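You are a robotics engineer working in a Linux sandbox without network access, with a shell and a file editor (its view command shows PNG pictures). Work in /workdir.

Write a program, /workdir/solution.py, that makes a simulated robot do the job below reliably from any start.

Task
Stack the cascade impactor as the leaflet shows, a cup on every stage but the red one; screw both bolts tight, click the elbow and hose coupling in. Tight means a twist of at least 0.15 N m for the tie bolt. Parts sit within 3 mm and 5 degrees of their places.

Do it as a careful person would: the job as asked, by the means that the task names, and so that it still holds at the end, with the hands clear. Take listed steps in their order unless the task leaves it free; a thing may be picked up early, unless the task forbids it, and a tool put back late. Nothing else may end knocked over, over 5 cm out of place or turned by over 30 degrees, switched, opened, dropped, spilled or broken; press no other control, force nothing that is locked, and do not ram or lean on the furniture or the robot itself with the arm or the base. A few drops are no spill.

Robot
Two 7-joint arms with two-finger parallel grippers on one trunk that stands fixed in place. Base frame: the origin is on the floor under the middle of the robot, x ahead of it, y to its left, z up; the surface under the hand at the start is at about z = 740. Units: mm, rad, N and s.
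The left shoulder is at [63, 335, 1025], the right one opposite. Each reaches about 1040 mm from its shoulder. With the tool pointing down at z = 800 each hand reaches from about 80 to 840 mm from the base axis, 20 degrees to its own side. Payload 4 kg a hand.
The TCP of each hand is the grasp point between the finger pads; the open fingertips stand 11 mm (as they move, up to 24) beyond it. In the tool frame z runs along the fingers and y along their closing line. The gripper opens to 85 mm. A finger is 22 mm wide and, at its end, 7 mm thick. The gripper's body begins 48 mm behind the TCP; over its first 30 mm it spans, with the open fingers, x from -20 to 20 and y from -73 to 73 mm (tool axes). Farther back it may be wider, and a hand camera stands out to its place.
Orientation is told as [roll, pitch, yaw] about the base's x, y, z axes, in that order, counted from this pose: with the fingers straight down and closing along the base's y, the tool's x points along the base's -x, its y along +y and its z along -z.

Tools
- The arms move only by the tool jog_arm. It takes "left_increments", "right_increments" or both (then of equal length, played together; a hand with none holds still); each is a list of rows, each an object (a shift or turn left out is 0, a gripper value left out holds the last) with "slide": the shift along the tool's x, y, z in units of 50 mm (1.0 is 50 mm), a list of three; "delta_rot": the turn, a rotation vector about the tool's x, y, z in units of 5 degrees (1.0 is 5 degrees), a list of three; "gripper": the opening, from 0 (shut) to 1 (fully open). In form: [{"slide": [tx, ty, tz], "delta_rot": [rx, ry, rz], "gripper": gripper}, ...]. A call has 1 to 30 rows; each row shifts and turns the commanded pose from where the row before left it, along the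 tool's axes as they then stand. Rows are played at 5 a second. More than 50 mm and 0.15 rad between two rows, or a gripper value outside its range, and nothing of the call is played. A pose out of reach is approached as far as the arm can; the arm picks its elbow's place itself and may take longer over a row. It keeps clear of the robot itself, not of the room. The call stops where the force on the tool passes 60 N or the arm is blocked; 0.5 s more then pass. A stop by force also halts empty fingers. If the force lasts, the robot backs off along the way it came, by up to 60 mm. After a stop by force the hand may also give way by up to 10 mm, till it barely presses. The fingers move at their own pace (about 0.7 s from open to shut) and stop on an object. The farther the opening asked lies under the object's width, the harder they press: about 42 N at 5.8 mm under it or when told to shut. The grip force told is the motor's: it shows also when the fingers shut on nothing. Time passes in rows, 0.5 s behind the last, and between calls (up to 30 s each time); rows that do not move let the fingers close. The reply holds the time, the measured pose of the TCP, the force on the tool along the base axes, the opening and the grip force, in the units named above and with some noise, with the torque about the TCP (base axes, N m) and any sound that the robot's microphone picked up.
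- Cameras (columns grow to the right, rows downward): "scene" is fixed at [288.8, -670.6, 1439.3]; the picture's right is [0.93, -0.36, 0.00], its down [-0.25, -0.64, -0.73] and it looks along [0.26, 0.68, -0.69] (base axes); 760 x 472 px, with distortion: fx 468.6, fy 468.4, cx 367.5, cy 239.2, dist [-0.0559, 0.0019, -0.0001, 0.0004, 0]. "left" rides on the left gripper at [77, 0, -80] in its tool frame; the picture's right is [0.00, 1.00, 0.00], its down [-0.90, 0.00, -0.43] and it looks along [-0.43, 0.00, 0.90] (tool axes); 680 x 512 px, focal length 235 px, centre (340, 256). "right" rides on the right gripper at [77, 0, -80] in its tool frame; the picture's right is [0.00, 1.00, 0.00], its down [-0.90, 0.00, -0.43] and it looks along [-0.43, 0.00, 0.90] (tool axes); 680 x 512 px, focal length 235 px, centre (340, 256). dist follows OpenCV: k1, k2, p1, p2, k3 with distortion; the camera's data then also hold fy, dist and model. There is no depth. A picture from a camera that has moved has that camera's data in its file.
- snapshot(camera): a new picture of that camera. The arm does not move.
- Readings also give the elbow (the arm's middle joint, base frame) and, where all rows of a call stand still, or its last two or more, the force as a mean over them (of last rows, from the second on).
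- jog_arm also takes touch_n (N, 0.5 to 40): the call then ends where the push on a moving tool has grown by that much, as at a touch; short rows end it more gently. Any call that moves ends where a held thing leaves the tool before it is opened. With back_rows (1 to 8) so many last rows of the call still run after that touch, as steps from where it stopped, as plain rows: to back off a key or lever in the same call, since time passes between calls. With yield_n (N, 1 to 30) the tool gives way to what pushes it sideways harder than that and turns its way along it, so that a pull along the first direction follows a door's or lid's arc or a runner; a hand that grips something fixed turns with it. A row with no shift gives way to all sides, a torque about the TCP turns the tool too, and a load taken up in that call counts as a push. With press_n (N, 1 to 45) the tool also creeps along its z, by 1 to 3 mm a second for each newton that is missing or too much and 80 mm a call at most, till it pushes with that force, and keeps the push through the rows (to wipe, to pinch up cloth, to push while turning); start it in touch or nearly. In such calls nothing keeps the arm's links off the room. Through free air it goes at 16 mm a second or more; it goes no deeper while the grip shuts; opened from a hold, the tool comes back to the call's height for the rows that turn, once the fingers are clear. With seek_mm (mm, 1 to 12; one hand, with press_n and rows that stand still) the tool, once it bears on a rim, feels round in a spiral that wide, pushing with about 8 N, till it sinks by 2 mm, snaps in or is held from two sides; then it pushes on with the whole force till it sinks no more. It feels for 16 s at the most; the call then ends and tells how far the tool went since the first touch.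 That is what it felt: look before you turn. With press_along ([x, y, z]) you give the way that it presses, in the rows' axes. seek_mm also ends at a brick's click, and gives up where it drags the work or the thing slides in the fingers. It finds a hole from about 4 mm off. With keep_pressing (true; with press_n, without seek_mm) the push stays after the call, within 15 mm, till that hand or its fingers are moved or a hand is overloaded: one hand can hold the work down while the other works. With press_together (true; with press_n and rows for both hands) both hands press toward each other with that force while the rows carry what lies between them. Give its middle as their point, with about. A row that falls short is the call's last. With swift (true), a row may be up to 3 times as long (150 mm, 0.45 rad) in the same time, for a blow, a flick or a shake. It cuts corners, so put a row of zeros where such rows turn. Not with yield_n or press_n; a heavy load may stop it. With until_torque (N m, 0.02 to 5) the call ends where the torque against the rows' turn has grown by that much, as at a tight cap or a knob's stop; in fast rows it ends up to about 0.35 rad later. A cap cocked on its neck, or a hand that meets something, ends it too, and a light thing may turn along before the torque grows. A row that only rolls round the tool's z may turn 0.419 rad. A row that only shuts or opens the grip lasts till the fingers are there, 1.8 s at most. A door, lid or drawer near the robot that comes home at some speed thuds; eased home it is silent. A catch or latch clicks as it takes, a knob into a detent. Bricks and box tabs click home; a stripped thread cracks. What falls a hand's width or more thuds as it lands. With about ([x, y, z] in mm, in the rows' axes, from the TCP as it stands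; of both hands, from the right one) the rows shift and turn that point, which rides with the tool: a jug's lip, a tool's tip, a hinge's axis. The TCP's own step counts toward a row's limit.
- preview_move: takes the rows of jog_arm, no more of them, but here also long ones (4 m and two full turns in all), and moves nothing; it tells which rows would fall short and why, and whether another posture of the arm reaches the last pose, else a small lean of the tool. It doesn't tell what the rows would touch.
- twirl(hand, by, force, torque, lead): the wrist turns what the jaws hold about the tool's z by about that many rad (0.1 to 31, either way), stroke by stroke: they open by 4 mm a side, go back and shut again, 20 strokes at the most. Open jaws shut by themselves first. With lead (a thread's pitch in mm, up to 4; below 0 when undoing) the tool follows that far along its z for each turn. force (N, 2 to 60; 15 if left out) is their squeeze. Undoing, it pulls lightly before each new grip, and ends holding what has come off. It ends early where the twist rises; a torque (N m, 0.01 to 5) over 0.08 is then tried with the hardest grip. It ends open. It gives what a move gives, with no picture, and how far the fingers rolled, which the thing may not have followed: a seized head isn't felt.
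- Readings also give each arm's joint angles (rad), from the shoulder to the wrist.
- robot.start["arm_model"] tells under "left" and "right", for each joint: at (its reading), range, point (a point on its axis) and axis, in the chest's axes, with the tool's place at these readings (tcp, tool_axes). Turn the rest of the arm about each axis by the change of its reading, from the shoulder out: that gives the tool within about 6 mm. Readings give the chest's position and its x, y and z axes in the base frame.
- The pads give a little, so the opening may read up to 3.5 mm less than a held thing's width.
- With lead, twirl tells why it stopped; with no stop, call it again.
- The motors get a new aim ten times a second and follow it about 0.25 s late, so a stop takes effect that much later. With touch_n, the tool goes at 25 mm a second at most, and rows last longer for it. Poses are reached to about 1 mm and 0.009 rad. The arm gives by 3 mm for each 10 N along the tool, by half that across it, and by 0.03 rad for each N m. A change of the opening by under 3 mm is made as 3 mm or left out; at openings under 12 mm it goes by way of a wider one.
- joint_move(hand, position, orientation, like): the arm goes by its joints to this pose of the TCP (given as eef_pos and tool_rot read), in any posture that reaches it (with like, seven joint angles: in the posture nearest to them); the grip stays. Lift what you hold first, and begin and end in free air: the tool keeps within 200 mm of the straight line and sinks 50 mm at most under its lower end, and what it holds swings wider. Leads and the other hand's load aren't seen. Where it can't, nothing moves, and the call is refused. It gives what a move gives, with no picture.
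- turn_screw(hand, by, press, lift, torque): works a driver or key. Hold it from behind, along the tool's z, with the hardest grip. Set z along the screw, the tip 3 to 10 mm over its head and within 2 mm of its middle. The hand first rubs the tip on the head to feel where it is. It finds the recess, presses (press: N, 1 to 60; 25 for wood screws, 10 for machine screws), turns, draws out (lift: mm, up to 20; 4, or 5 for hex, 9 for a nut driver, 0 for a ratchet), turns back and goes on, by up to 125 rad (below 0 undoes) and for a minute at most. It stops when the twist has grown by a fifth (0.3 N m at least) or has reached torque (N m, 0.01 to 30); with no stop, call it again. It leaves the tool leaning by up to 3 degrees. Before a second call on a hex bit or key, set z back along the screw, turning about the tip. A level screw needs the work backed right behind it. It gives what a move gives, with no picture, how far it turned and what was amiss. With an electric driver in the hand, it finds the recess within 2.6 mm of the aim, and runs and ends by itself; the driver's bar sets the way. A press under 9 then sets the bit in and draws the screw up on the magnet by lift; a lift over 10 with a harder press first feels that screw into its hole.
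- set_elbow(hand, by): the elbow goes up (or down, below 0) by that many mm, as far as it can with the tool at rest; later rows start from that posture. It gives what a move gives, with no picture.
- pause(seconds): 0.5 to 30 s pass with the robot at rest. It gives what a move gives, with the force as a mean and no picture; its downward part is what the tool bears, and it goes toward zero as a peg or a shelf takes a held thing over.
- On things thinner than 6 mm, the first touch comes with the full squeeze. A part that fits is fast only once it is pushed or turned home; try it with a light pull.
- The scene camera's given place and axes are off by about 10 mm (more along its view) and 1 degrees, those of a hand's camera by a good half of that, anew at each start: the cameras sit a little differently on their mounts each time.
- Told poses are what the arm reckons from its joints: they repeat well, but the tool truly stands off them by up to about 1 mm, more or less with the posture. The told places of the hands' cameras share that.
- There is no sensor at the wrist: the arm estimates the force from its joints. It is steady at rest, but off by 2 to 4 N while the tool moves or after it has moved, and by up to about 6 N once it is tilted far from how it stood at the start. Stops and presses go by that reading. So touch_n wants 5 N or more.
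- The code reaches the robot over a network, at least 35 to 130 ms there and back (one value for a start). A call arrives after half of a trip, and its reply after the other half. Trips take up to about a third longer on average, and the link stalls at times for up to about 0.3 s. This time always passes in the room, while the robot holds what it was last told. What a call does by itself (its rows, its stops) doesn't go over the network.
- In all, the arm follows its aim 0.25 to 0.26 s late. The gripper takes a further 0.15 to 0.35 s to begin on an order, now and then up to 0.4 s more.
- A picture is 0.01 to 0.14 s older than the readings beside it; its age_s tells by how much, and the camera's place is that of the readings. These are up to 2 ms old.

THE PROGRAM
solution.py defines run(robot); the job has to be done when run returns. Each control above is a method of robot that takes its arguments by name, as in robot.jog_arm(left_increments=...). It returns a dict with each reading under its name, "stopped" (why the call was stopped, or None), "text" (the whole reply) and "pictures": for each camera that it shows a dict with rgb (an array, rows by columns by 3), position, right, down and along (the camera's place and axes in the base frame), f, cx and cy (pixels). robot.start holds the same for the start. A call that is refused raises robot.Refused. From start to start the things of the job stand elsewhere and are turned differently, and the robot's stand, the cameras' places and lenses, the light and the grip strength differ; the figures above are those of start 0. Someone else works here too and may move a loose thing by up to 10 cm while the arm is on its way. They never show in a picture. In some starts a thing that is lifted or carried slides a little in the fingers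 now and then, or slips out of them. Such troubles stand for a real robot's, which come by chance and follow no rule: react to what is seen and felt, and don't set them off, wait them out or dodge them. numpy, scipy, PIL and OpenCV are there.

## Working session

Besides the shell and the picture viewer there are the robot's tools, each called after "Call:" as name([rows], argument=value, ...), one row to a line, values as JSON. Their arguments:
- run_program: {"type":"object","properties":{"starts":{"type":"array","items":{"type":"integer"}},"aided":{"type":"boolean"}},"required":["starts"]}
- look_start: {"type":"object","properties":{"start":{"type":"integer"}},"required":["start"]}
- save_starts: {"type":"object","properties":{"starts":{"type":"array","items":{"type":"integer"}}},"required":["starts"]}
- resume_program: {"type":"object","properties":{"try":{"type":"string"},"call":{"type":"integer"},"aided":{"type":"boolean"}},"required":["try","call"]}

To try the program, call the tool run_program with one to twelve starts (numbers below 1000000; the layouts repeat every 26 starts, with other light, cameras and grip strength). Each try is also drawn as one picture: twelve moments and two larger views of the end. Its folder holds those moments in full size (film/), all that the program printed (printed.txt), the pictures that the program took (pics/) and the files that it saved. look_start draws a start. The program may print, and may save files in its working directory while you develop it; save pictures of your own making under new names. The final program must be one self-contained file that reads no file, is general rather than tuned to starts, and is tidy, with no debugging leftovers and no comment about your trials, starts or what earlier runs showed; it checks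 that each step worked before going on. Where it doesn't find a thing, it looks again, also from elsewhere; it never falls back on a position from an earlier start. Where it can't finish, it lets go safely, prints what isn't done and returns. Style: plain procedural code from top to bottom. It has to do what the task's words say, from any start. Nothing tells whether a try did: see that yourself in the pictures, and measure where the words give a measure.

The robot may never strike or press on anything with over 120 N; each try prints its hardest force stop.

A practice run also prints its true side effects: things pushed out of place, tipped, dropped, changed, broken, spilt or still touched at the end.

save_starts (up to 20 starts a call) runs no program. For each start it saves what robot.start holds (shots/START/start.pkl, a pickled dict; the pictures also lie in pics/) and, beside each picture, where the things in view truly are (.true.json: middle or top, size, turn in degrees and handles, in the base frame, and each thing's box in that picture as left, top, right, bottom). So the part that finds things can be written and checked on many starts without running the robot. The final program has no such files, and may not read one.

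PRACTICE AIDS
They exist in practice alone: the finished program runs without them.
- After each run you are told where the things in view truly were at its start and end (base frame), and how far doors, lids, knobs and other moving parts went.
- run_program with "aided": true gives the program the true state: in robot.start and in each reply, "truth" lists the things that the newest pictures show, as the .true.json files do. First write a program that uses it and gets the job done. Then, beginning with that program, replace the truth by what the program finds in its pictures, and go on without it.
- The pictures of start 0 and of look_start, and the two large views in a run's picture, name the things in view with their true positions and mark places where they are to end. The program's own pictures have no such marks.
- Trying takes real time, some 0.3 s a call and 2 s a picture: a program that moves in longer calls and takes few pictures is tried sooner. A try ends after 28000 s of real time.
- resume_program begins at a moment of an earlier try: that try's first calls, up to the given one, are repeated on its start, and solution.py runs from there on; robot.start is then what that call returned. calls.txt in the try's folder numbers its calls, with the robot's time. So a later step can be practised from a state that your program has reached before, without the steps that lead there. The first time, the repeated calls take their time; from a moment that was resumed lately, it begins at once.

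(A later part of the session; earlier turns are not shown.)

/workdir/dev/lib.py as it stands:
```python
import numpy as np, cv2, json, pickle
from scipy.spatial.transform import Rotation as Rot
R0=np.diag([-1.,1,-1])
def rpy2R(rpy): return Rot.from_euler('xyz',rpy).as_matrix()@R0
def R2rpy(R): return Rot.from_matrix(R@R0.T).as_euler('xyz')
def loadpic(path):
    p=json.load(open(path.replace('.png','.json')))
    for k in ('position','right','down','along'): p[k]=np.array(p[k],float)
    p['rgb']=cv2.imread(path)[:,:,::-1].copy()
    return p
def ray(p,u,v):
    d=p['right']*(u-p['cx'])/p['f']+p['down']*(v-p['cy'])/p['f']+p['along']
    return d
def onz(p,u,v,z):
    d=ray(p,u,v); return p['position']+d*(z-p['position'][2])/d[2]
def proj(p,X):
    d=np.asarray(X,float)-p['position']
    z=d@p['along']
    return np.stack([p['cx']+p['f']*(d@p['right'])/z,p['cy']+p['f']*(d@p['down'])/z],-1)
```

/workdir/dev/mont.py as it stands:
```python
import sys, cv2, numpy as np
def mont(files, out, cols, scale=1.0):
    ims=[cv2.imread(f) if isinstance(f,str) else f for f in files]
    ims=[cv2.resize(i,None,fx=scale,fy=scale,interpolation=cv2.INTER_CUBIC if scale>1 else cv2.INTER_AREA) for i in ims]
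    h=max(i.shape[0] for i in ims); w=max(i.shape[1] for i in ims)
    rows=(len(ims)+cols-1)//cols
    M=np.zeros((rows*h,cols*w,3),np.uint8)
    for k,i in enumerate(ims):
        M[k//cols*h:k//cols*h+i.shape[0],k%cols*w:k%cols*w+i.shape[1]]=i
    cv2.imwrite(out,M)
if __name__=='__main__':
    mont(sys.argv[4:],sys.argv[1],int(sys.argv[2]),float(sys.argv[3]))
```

View /workdir/runs/004_start0/film.png

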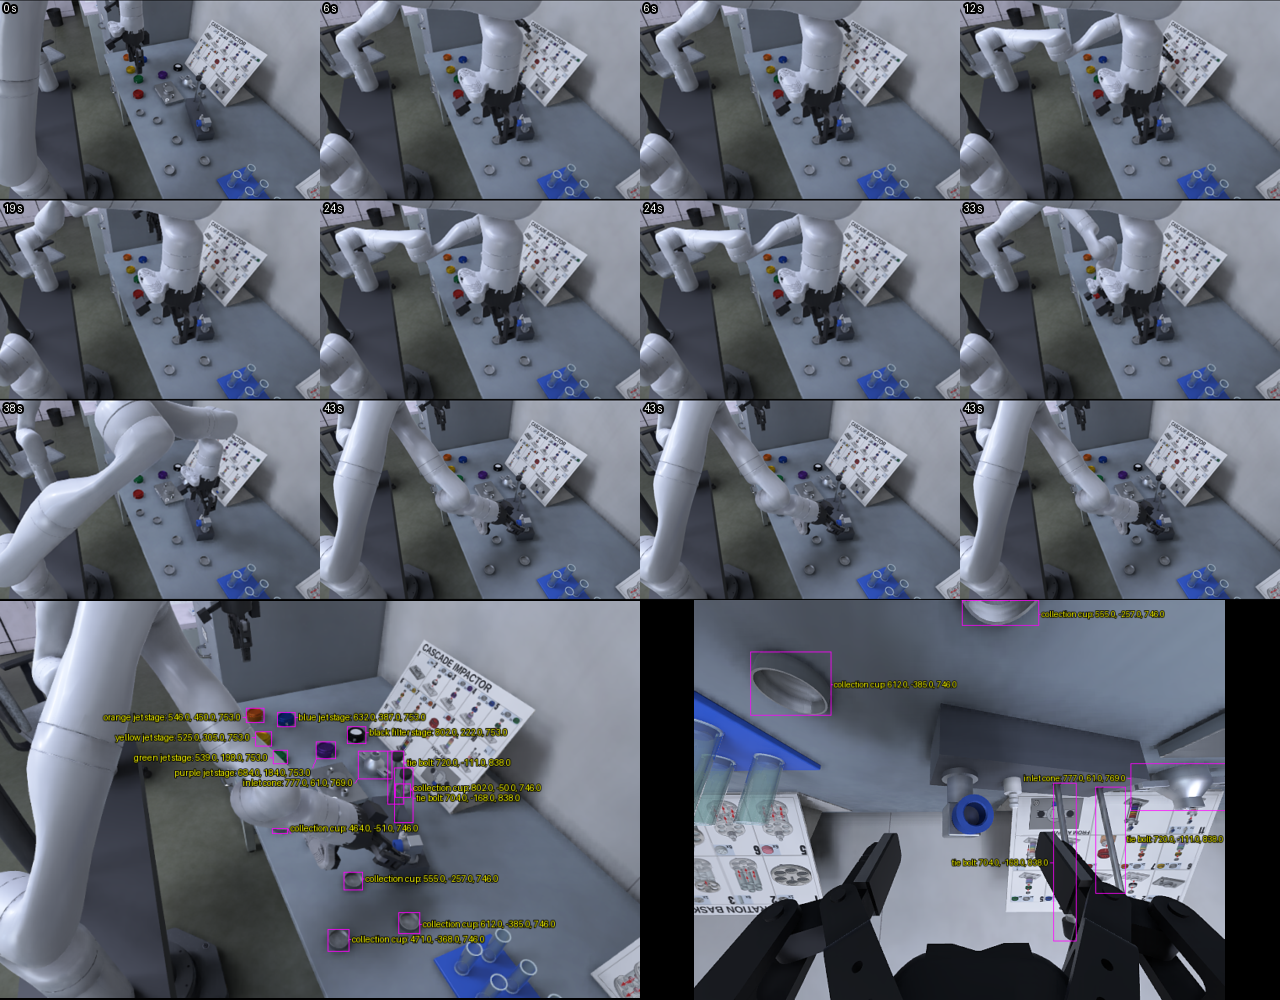

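```bash
cd /workdir; python3 - <<'E'
import sys; sys.path.insert(0,'dev')
from mont import *
d='runs/004_start0/pics/'
mont([cv2.imread(d+f'{n:03d}_left.png')[::-1,::-1] for n in (4,6,13,15)],'view/a.png',2,1.45)
mont([cv2.imread(d+f'{n:03d}_left.png')[::-1,::-1] for n in (22,24,26,29,31,34)],'view/b.png',2,1.3)
mont([cv2.imread(d+f'{n:03d}_right.png')[::-1,::-1] for n in (38,40,42)],'view/c.png',2,1.4)
E
```

```text
(no output)
```

View /workdir/view/a.png

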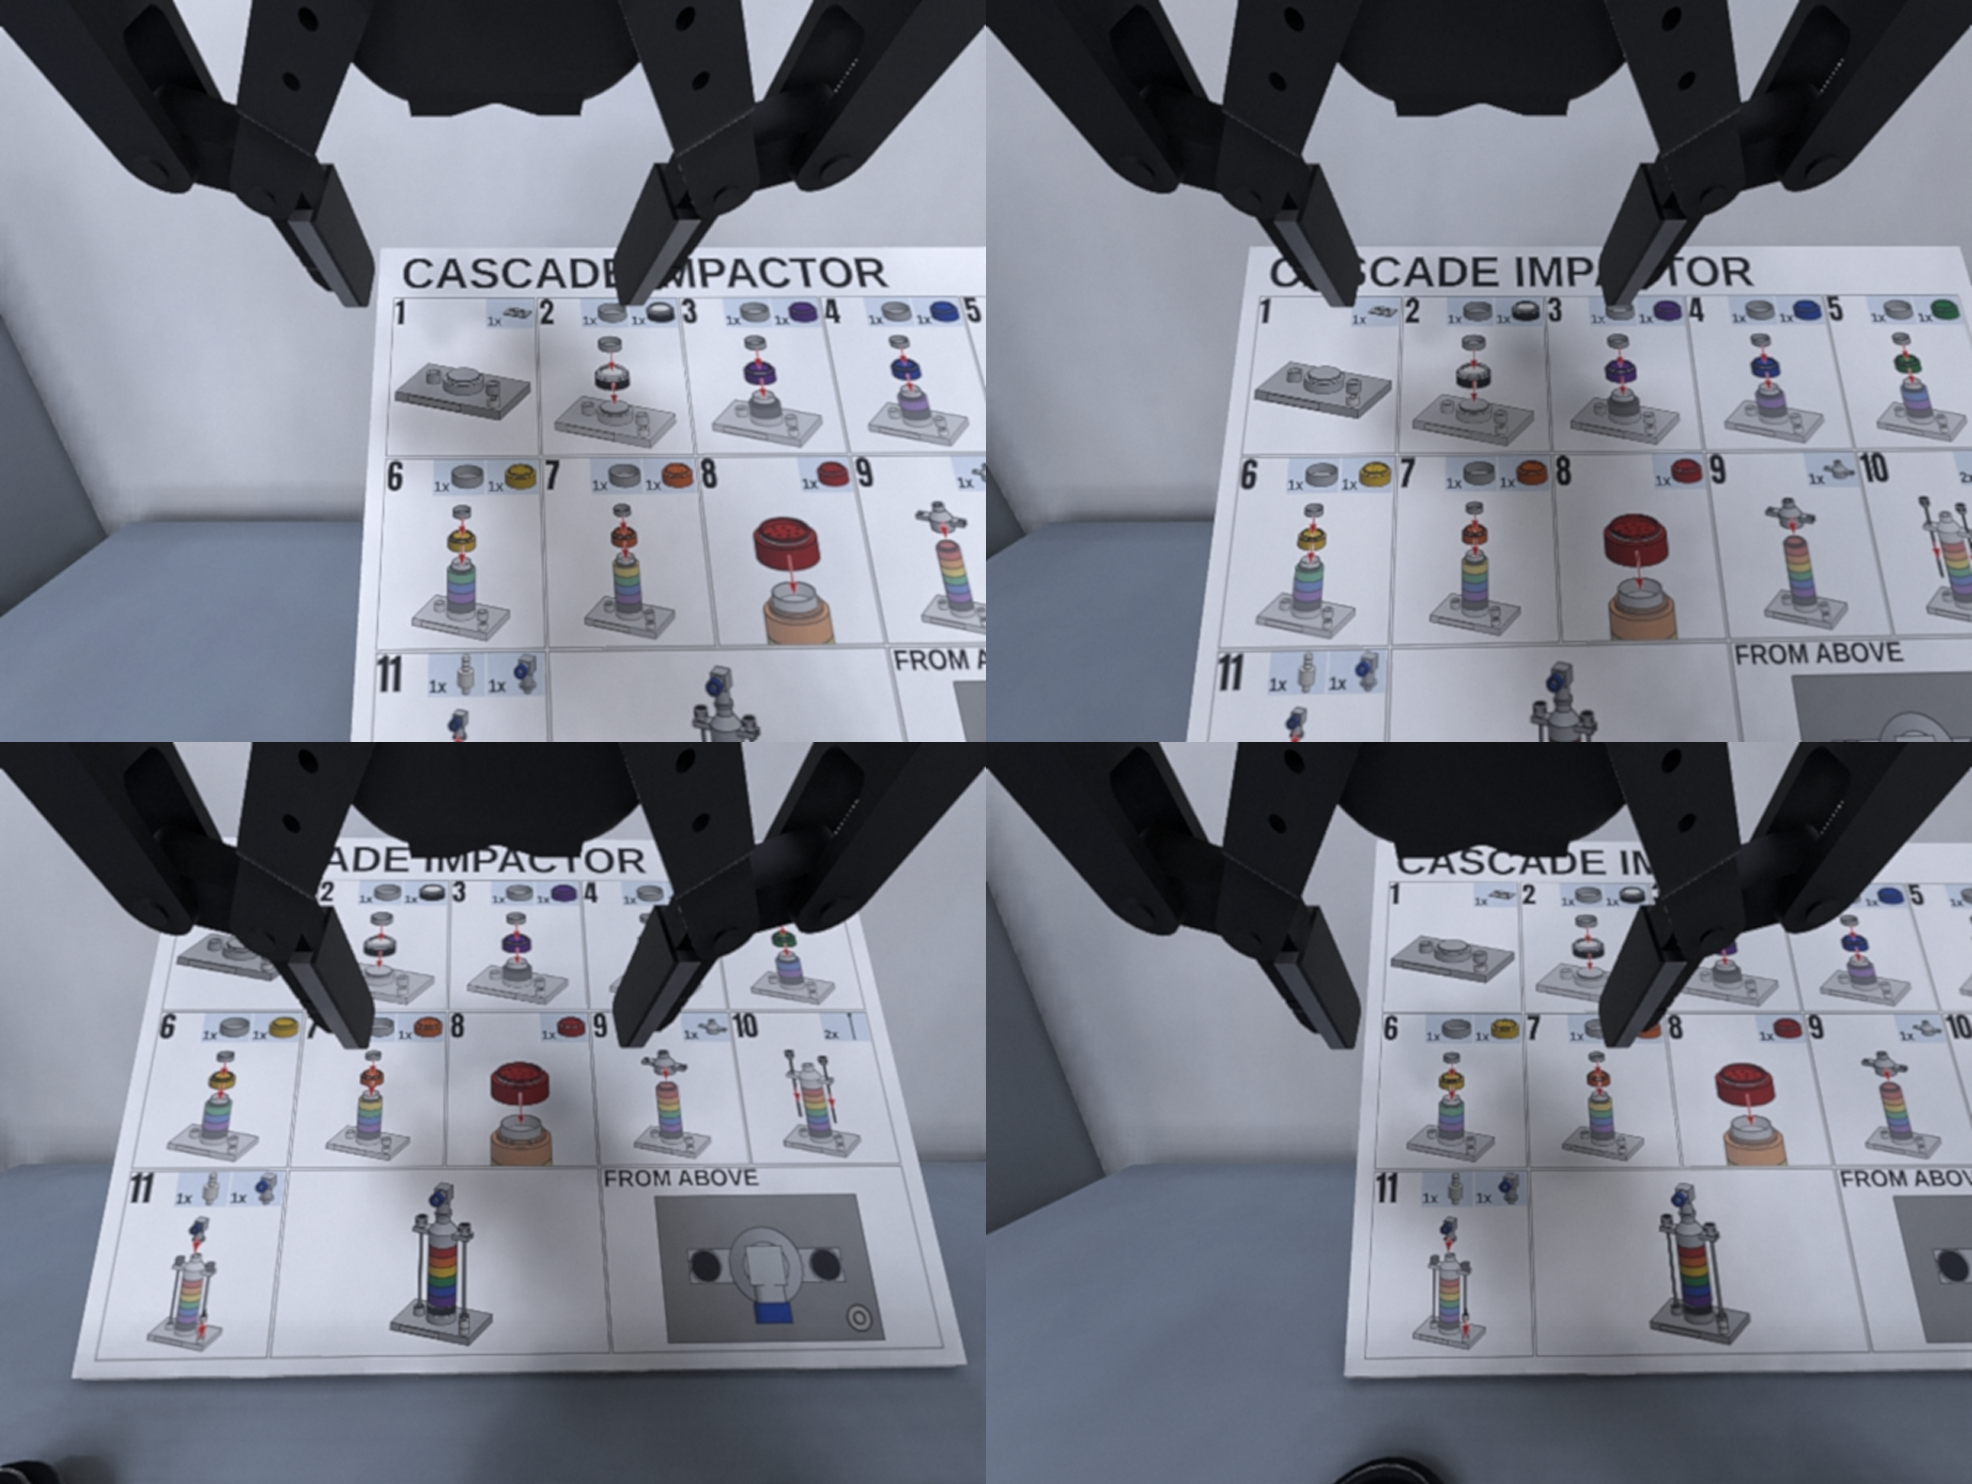

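View /workdir/view/b.png

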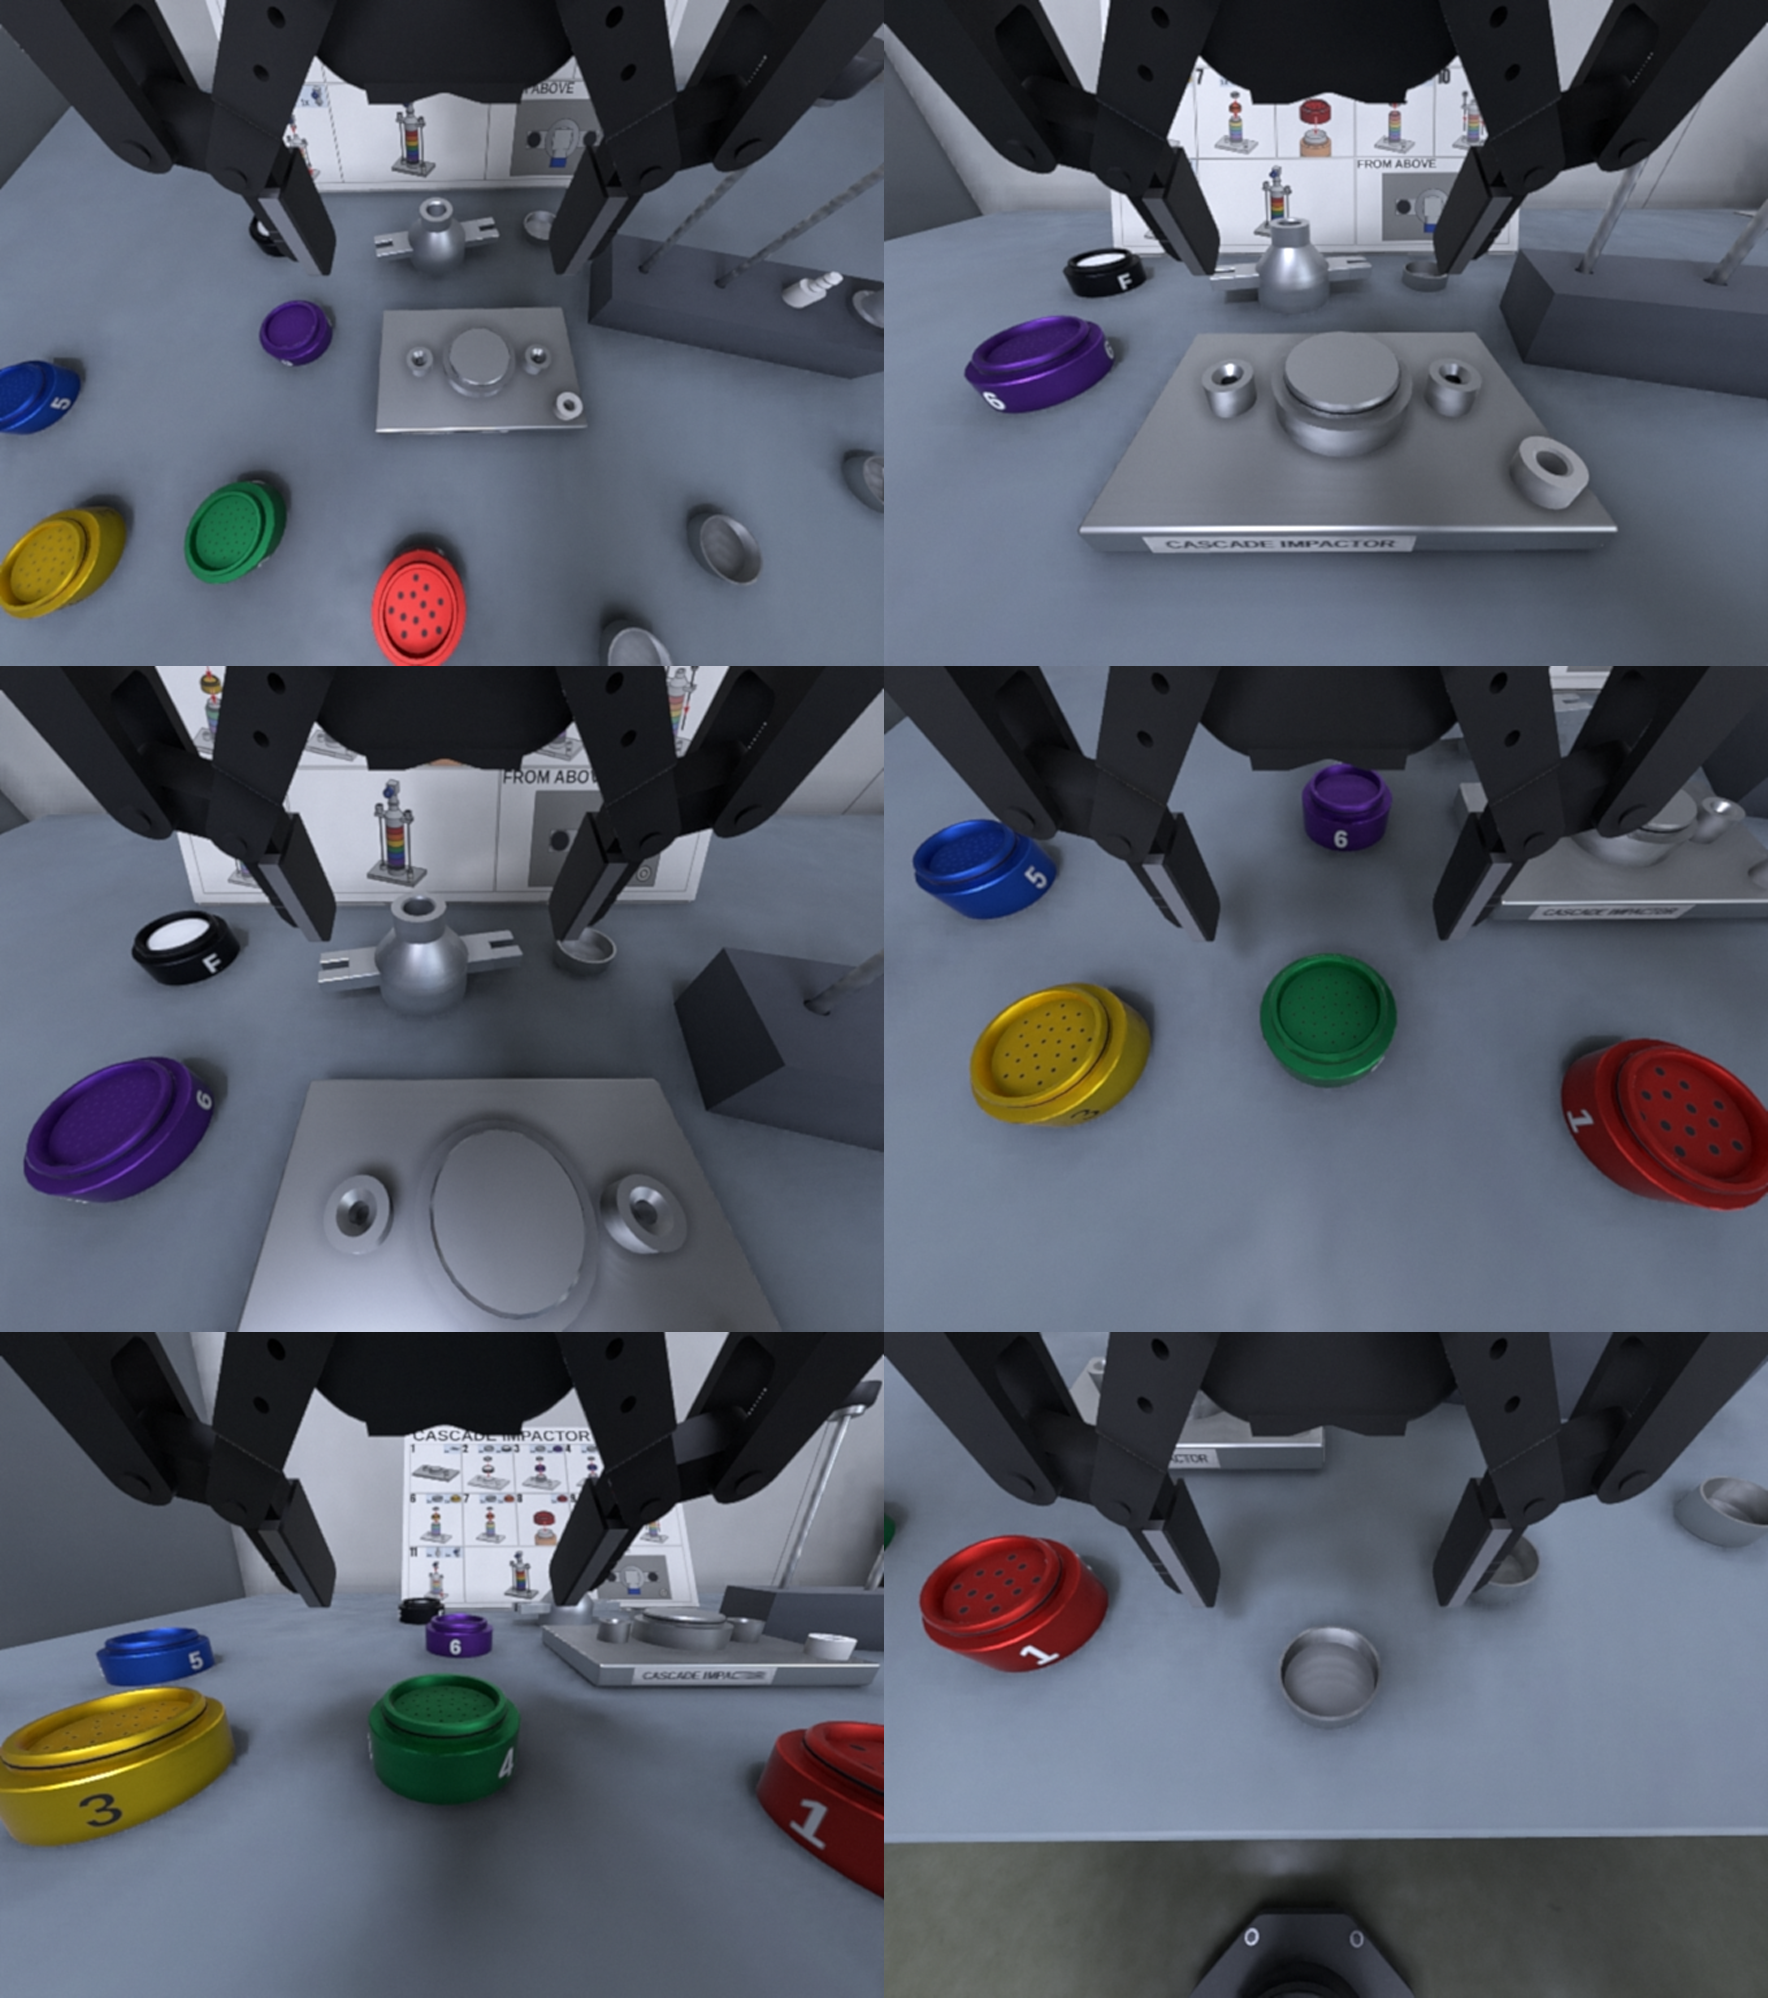

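View /workdir/view/c.png

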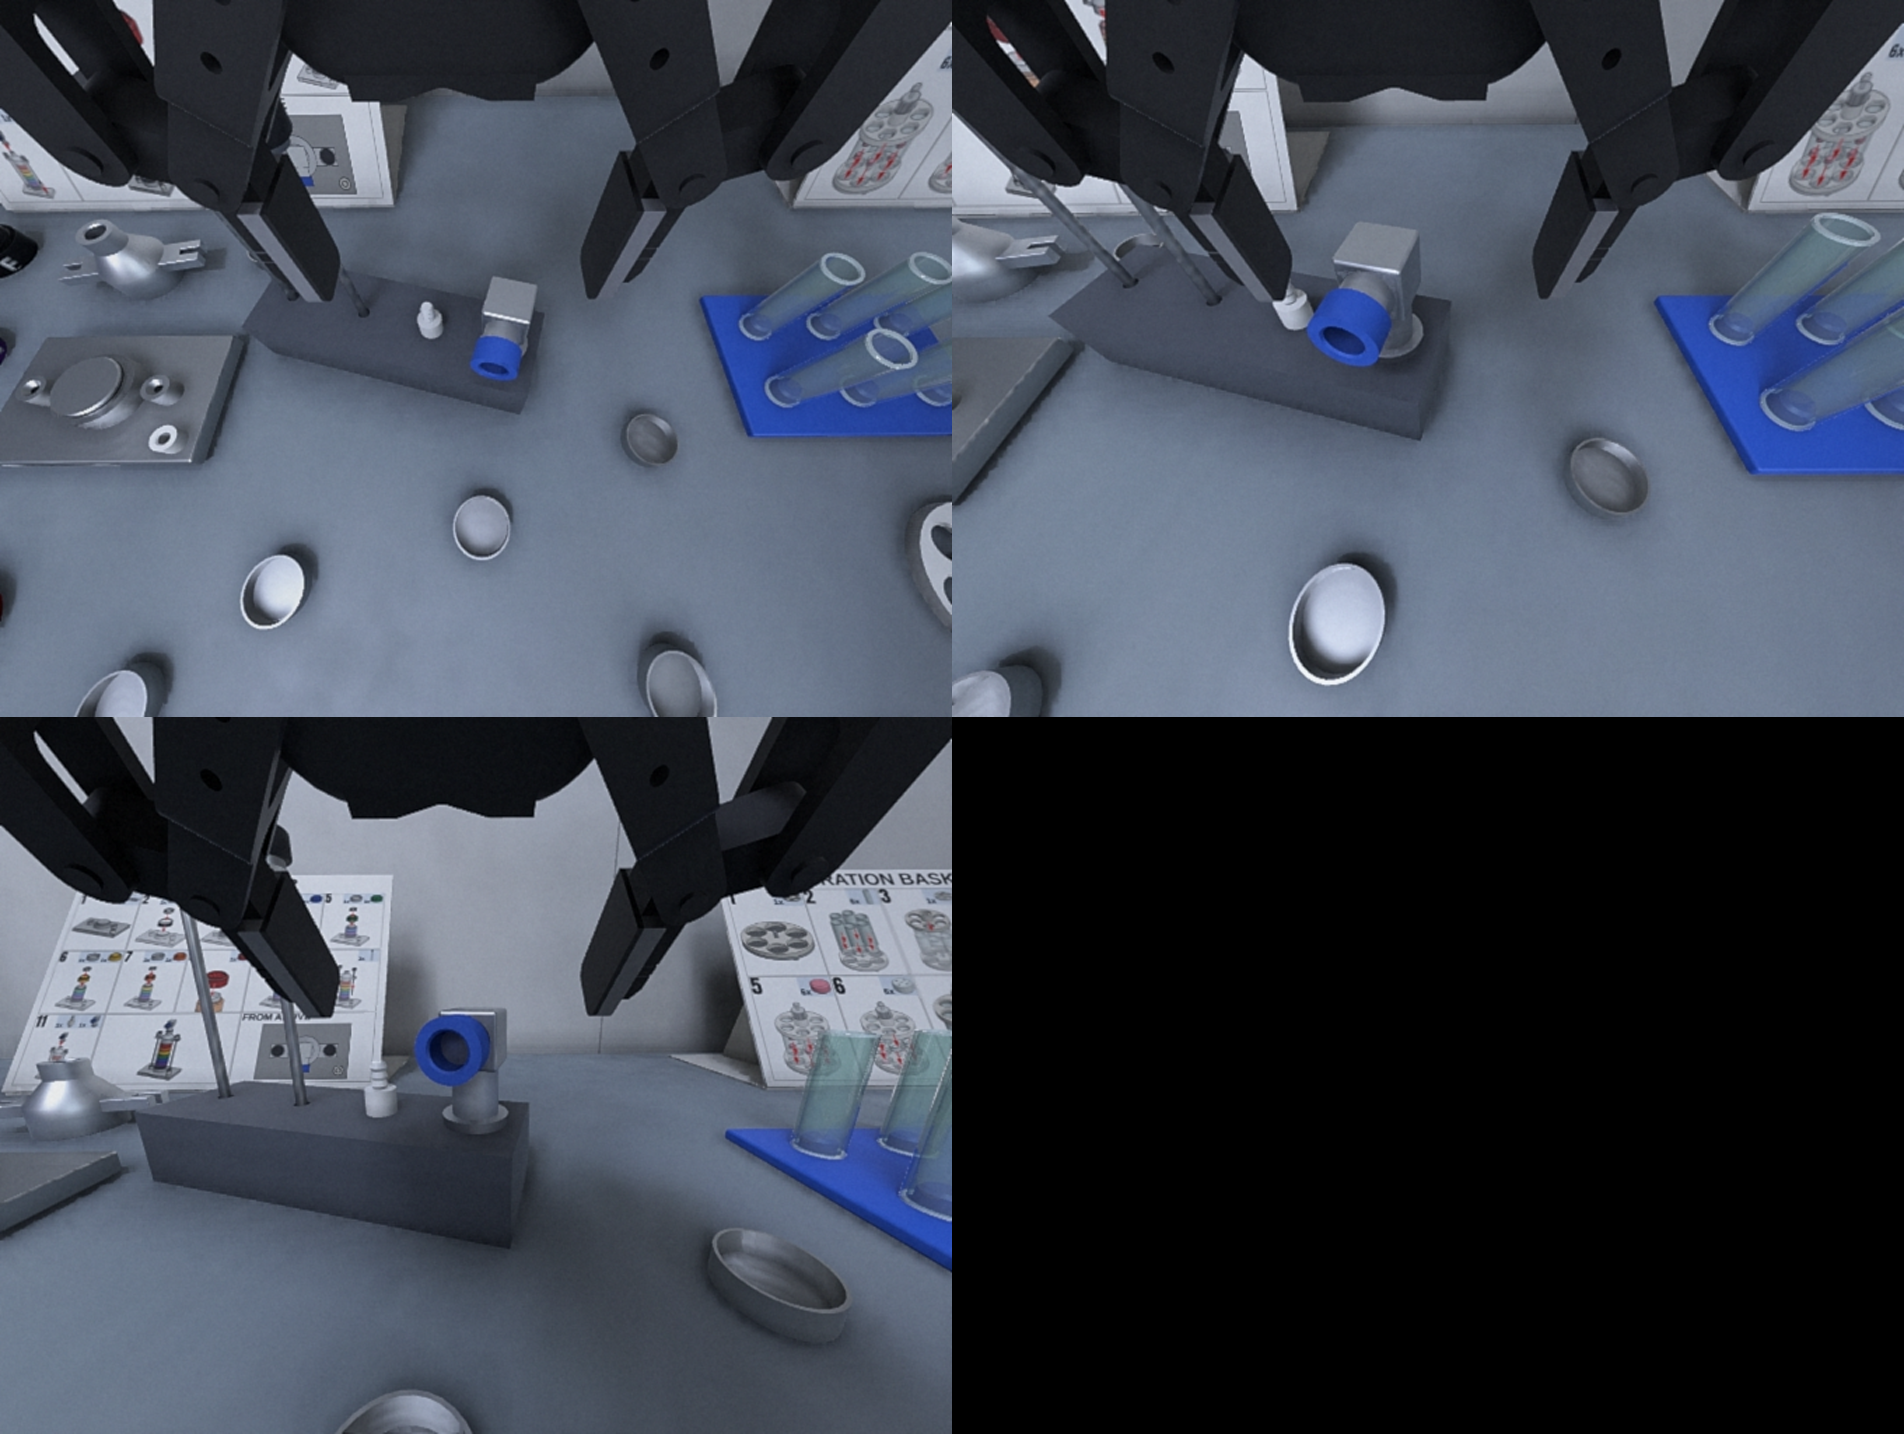

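```bash
cd /workdir
cat >> dev/lib.py <<'E'
def ortho(p,x0,x1,y0,y1,z,res=1.0):
    xs=np.arange(x1,x0,-res); ys=np.arange(y1,y0,-res)
    X,Y=np.meshgrid(xs,ys,indexing='ij')
    P=np.stack([X,Y,np.full_like(X,z)],-1)
    d=P-p['position']; zz=d@p['along']
    a=d@p['right']/zz; b=d@p['down']/zz
    if 'dist' in p:
        r2=a*a+b*b; k=1+p['dist'][0]*r2+p['dist'][1]*r2*r2; a=a*k; b=b*k
    u=(p['cx']+p['f']*a).astype(np.float32); v=(p['cy']+p['f']*b).astype(np.float32)
    return cv2.remap(p['rgb'],u,v,cv2.INTER_CUBIC)
E
python3 - <<'E'
import sys; sys.path.insert(0,'dev')
from lib import *; from mont import mont
ims=[]
for s in range(26):
    p=loadpic(f'shots/{s}/pics/000_{"left" if s in (7,11) else "right"}.png')
    im=ortho(p,500.,860.,-400.,250.,754,2.0)[:,:,::-1].copy()
    for x in (600,700): cv2.line(im,(0,(860-x)//2),(400,(860-x)//2),(0,255,255),1)
    for y in (-100,0,100): cv2.line(im,((250-y)//2,0),((250-y)//2,400),(0,255,255) if y else (0,0,255),1)
    cv2.putText(im,str(s),(3,170),0,0.6,(255,255,255),2)
    ims.append(im)
mont(ims,'view/a.png',5)
E
```

```text
(no output)
```

View /workdir/view/a.png

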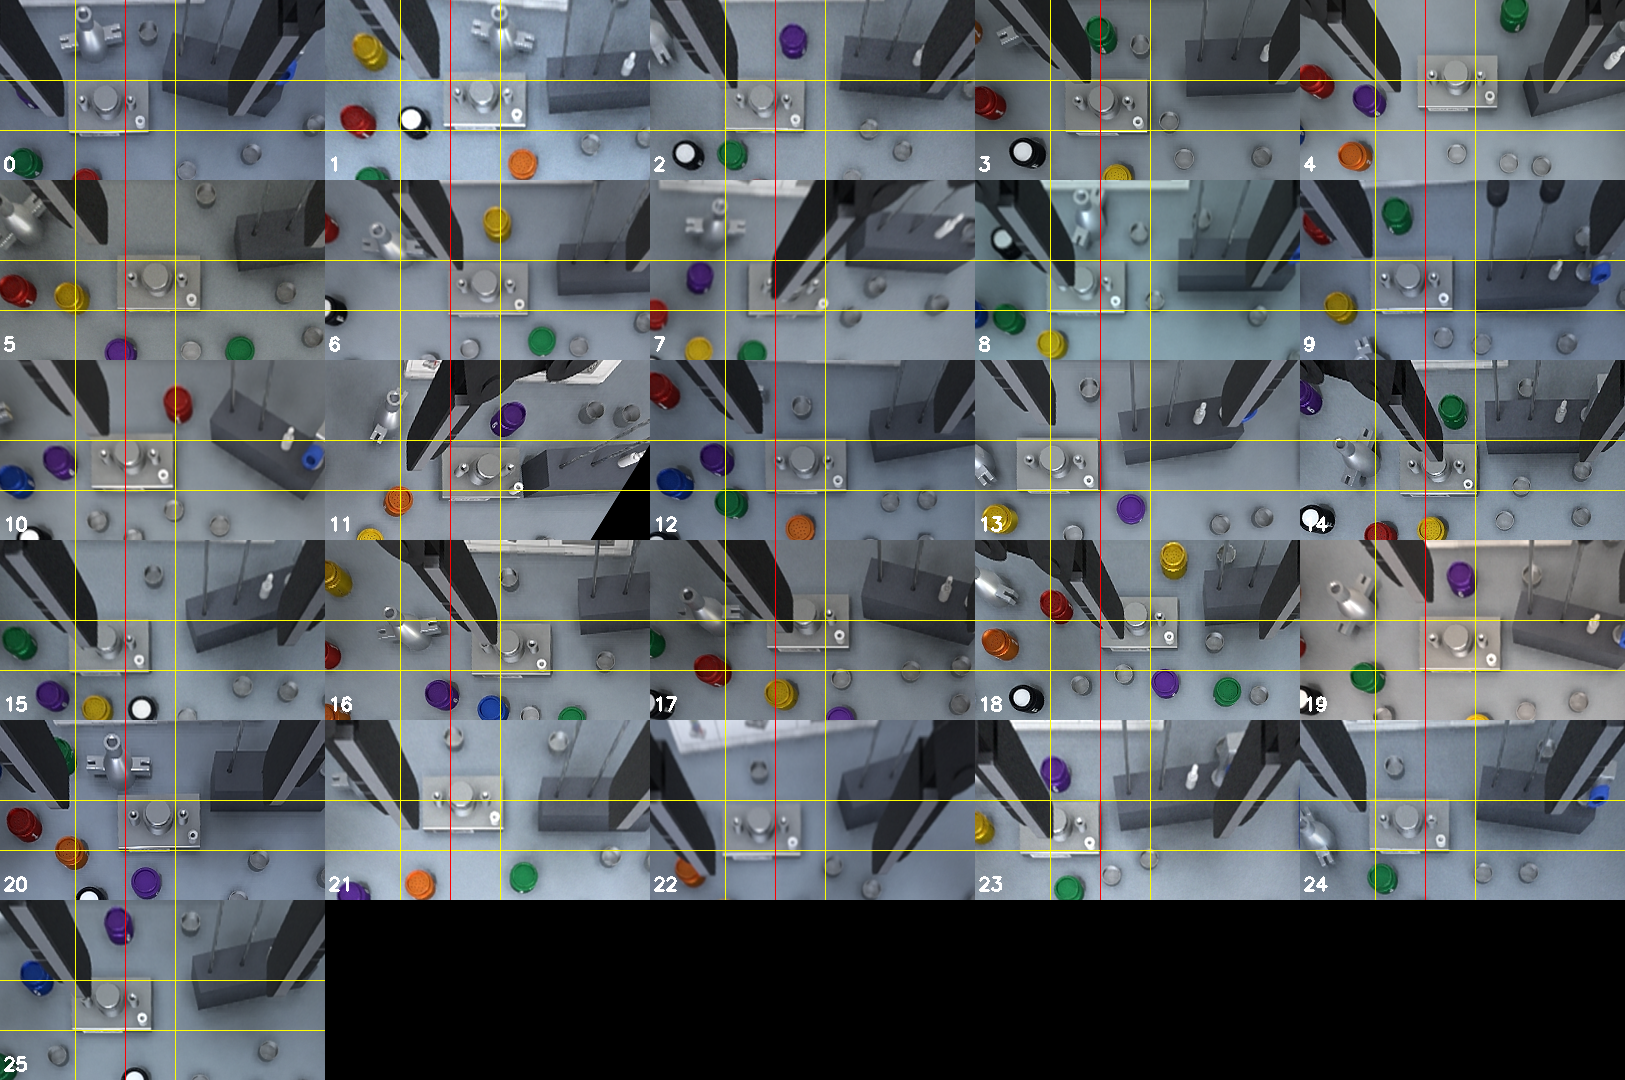

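```bash
cd /workdir; cat > dev/kin.py <<'E'
from lib import *
def fk(m,q,chest=np.array([0,0,1024.8])):
    R=np.eye(3); t=np.zeros(3); pts=[]; axs=[]
    for i in range(7):
        a=np.array(m['axis'][i]); a/=np.linalg.norm(a); p=np.array(m['point'][i])
        pts.append(R@p+t+chest); axs.append(R@a)
        Ri=Rot.from_rotvec(a*(q[i]-m['at'][i])).as_matrix()
        t=R@(p-Ri@p)+t; R=R@Ri
    return R@np.array(m['tcp'])+t+chest, R@np.array(m['tool_axes']).T, np.array(pts), np.array(axs)
E
python3 - <<'E'
import sys; sys.path.insert(0,'dev')
from kin import *
np.set_printoptions(precision=3,suppress=True,linewidth=150)
s=pickle.load(open('shots/0/start.pkl','rb'))
for h in ('left','right'):
    m=s['arm_model'][h]
    p,R,pts,axs=fk(m,np.zeros(7)); print(h,p,'\n',R,'\n',np.c_[pts,axs])
m=s['arm_model']['left']
for q in ([0.478, 0.986, -0.468, 1.319, -2.66, -0.948, -1.045],[0.618, 1.283, 1.648, 0.656, -1.51, 1.061, -3.067]):
    p,R,_,_=fk(m,q); print(p,R2rpy(R))
E
grep -o "goto.*" runs/004_start0/printed.txt | cut -c1-90 | head -3
```

```text
left [  59.976  328.713 2069.462] 
 [[-1.  0.  0.]
 [-0. -1. -0.]
 [ 0. -0.  1.]] 
 [[  60.     330.     896.4      0.       0.      -1.   ]
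 [  60.023  335.42  1024.8     -0.       1.       0.   ]
 [  60.039  341.793 1235.15     0.       0.       1.   ]
 [  59.971  335.433 1445.532    0.       1.       0.   ]
 [  59.937  329.067 1653.99    -0.      -0.       1.   ]
 [  59.996  328.836 1759.962    0.       1.      -0.   ]
 [  60.004  328.674 1927.362    0.      -0.       1.   ]]
right [  59.869 -328.636 2069.404] 
 [[-1.  0.  0.]
 [-0. -1. -0.]
 [ 0. -0.  1.]] 
 [[  60.    -330.     896.4      0.       0.       1.   ]
 [  59.993 -335.413 1024.8      0.       1.       0.   ]
 [  59.96  -341.707 1235.174    0.      -0.      -1.   ]
 [  59.971 -335.365 1445.615   -0.       1.       0.   ]
 [  59.976 -328.988 1653.982    0.      -0.      -1.   ]
 [  59.986 -328.822 1759.904   -0.       1.      -0.   ]
 [  59.905 -328.644 1927.404   -0.       0.      -1.   ]]
[497.37  -50.495 769.114] [-0.    -0.    -0.001]
[920.036 122.474 997.901] [-0.005 -0.785  0.   ]
goto [ 450 -400 1050] t 3.0 right [450.2, -400.0, 1050.3] [0.0, 0.0, 0.0] F [-3.1, -0.3, 1
goto [921.  190.  997.9] t 5.8 left [921.3, 190.2, 998.5] [-0.002, -0.784, 0.007] F [-3.7,
goto [921.   60.  997.9] t 8.0 left [920.0, 123.2, 998.2] [-0.004, -0.785, 0.0] F [-1.9, -
```

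```bash
cd /workdir; cat > dev/head.py <<'E'
import numpy as np, cv2, time
from scipy.spatial.transform import Rotation as Rot
R0=np.diag([-1.,1,-1])
d=np.radians
def rpy2R(rpy): return Rot.from_euler('xyz',rpy).as_matrix()@R0
def R2rpy(R): return Rot.from_matrix(R@R0.T).as_euler('xyz')
def att(head,tilt): return Rot.from_euler('ZY',[d(head),-d(tilt)]).as_matrix()@np.diag([1.,-1,-1])
S={}
def init(robot):
    S['robot']=robot; S['r']=robot.start
def pose(h):
    return np.array(S['r'][h+'_eef_pos'],float), rpy2R(S['r'][h+'_tool_rot'])
def rows_to(p,R,p1,R1,step=40.,astep=0.13,grip=None):
    rv=Rot.from_matrix(R.T@R1).as_rotvec()
    n=int(max(1,np.ceil(np.linalg.norm(p1-p)/step),np.ceil(np.linalg.norm(rv)/astep)))
    rows=[]
    for i in range(n):
        Ri=R@Rot.from_rotvec(rv*i/n).as_matrix()
        row={'slide':(Ri.T@(p1-p)/n/50).tolist(),'delta_rot':(rv/n/np.radians(5)).tolist()}
        if grip is not None: row['gripper']=grip
        rows.append(row)
    return rows
def show(h,tag=''):
    r=S['r']
    print(tag,'t',r['clock'],h[0],r[h+'_eef_pos'],'F',r[h+'_wrist_force'],'gap',r[h+'_finger_gap'],r[h+'_grip_force'],'stop',r['stopped'],'q',np.round(r[h+'_joint angles'],2).tolist(),extra())
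def extra():
    return [l for l in S['r']['text'].split('\n') if not l.startswith(('left_','right_','clock','chest','left joints','right joints'))]
def jog(h,rows,**kw):
    for i in range(0,len(rows),30):
        S['r']=S['robot'].jog_arm(**{h+'_increments':rows[i:i+30]},**kw)
        if S['r']['stopped']: break
def goto(h,p1,R1,step=40.,grip=None,**kw):
    p,R=pose(h)
    jog(h,rows_to(p,R,np.array(p1,float),R1,step,grip=grip),**kw)
    p,R=pose(h)
    show(h,f'goto err {np.round(p-p1,1)} {np.round(Rot.from_matrix(R@R1.T).as_rotvec()*1000,0)}')
    return S['r']
CAM=np.array([77.,0,-80])
def camto(h,c,R):
    return goto(h,np.array(c,float)-R@CAM,R)
def snap(c):
    r=S['robot'].snapshot(camera=c); S['r']=r; return r['pictures'][c]
def pause(h,t=0.5):
    S['r']=S['robot'].pause(seconds=t); show(h,'pause')
def grip(h,mm):
    jog(h,[{'gripper':min(1,mm/85)}]); show(h,f'grip {mm}')
def turn_out(h):
    q=S['r'][h+'_joint angles'][6]
    a=-q if h=='left' else q
    n=int(abs(a)/0.4)+1
    jog(h,[{'delta_rot':[0,0,a/n/d(5)]}]*n); show(h,'turn')
E
cat dev/head.py > solution.py; cat >> solution.py <<'E'
def run(robot):
    init(robot)
    turn_out('left'); turn_out('right')
    goto('left',(450,400,1050),att(0,10)); snap('left')
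    h='right'
    goto(h,(520,-50,1000),att(30,25)); snap(h)
    for k in range(3):
        goto(h,(520,-50,1000),att(30,25))
    pause(h); pause(h)
    jog(h,[{}]); show(h,'zero'); jog(h,[{}]); show(h,'zero')
    for k in range(4):
        jog(h,[{'slide':[0,0.3/50,0]}]); show(h,'0.3')
    goto(h,(600,50,1000),att(30,25))
    for c,hd,t in [((652,35,900),30,25),((690,60,900),30,25),((640,-10,920),30,25),((660,100,920),80,25),((680,40,950),-20,20),((690,50,900),30,5),((640,0,900),50,45),((560,0,860),20,65)]:
        camto(h,c,att(hd,t)); snap(h)
    camto(h,(560,0,950),att(20,40))
    for c,hd,t in [((777,61,940),30,35),((720,61,900),20,50)]:
        camto(h,c,att(hd,t)); snap(h)
    camto(h,(560,0,950),att(20,40))
    for c,hd,t in [((498,75,880),40,25),((440,40,850),40,55),((464,-51,870),30,25),((420,-70,850),30,55)]:
        camto(h,c,att(hd,t)); snap(h)
    camto(h,(500,-200,1000),att(10,30))
    for c,hd,t in [((680,-260,970),0,25),((600,-260,900),0,55),((640,-150,1100),10,35)]:
        camto(h,c,att(hd,t)); snap(h)
    snap('scene')
E
```

```text
(no output)
```

Call:
run_program(starts=[0])

```text
start 0: the program crashed; ended at 7 s after 4 calls; force stops 0; side effects: none; picture: runs/005_start0/film.png
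truly, at the start (base frame, mm): black filter stage middle [802.0, 222.0, 753.0], turned -153.0 degrees; collection cup middle [471.0, -368.0, 746.0], turned -164.0 degrees; purple jet stage middle [684.0, 184.0, 753.0], turned -98.0 degrees; collection cup middle [802.0, -50.0, 746.0], turned 172.0 degrees; blue jet stage middle [632.0, 387.0, 753.0], turned 108.0 degrees; collection cup middle [555.0, -257.0, 746.0], turned 165.0 degrees; green jet stage middle [539.0, 198.0, 753.0], turned 76.0 degrees; collection cup middle [612.0, -385.0, 746.0], turned 117.0 degrees; yellow jet stage middle [525.0, 305.0, 753.0], turned 61.0 degrees; collection cup middle [521.0, -127.0, 746.0], turned -109.0 degrees; orange jet stage middle [546.0, 450.0, 753.0], turned -78.0 degrees; collection cup middle [464.0, -51.0, 746.0], turned -79.0 degrees; red jet stage middle [498.0, 75.0, 753.0], turned -58.0 degrees; inlet cone middle [777.0, 61.0, 769.0], turned 101.0 degrees; tie bolt middle [720.0, -111.0, 838.0], turned -105.0 degrees; tie bolt middle [704.0, -168.0, 838.0], turned -105.0 degrees
truly, at the end (base frame, mm): black filter stage middle [802.0, 222.0, 753.0], turned -153.0 degrees; collection cup middle [471.0, -368.0, 746.0], turned -164.0 degrees; purple jet stage middle [684.0, 184.0, 753.0], turned -98.0 degrees; collection cup middle [802.0, -50.0, 746.0], turned 172.0 degrees; blue jet stage middle [632.0, 387.0, 753.0], turned 108.0 degrees; collection cup middle [555.0, -257.0, 746.0], turned 165.0 degrees; green jet stage middle [539.0, 198.0, 753.0], turned 76.0 degrees; collection cup middle [612.0, -385.0, 746.0], turned 117.0 degrees; yellow jet stage middle [525.0, 305.0, 753.0], turned 61.0 degrees; collection cup middle [521.0, -127.0, 746.0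], turned -109.0 degrees; orange jet stage middle [546.0, 450.0, 753.0], turned -78.0 degrees; collection cup middle [464.0, -51.0, 746.0], turned -79.0 degrees; red jet stage middle [498.0, 75.0, 753.0], turned -58.0 degrees; inlet cone middle [777.0, 61.0, 769.0], turned 101.0 degrees; tie bolt middle [720.0, -111.0, 838.0], turned -105.0 degrees; tie bolt middle [704.0, -168.0, 838.0], turned -105.0 degrees
turn t 2.8 l [527.3, 339.9, 1009.9] F [-2.1, -1.9, -1.7] gap 85.3 0.1 stop None q [-0.7, 0.75, -1.33, 1.44, 0.73, 1.5, -0.96] []
turn t 5.5 r [456.0, -59.5, 1022.2] F [-2.4, 0.8, -2.6] gap 85.3 0.1 stop None q [1.13, 0.52, 0.88, 1.41, -0.4, 1.4, 0.44] []
goto err [-0.1  0.6  0.3] [ 4. -5. -5.] t 7.0 l [449.9, 400.6, 1050.3] F [-1.2, -1.4, -0.4] gap 85.3 0.0 stop None q [-1.23, 0.66, -1.73, 1.73, 0.75, 1.39, -0.57] []
Traceback (most recent call last):
  File "solution.py", line 57, in run
    goto(h,(520,-50,1000),att(30,25)); snap(h)
    ~~~~^^^^^^^^^^^^^^^^^^^^^^^^^^^^^
  File "solution.py", line 33, in goto
    p,R=pose(h)
        ~~~~^^^
  File "solution.py", line 12, in pose
    return np.array(S['r'][h+'_eef_pos'],float), rpy2R(S['r'][h+'_tool_rot'])
                    ~~~~~~^^^^^^^^^^^^^^
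KeyError: 'right_eef_pos'
```

```bash
cd /workdir; sed -i "s/r=S\['robot'\].snapshot(camera=c); S\['r'\]=r; return/r=S['robot'].snapshot(camera=c); S['snap']=r; return/" dev/head.py solution.py; echo "    print(S['snap']['text'])" >> solution.py
```

```text
(no output)
```

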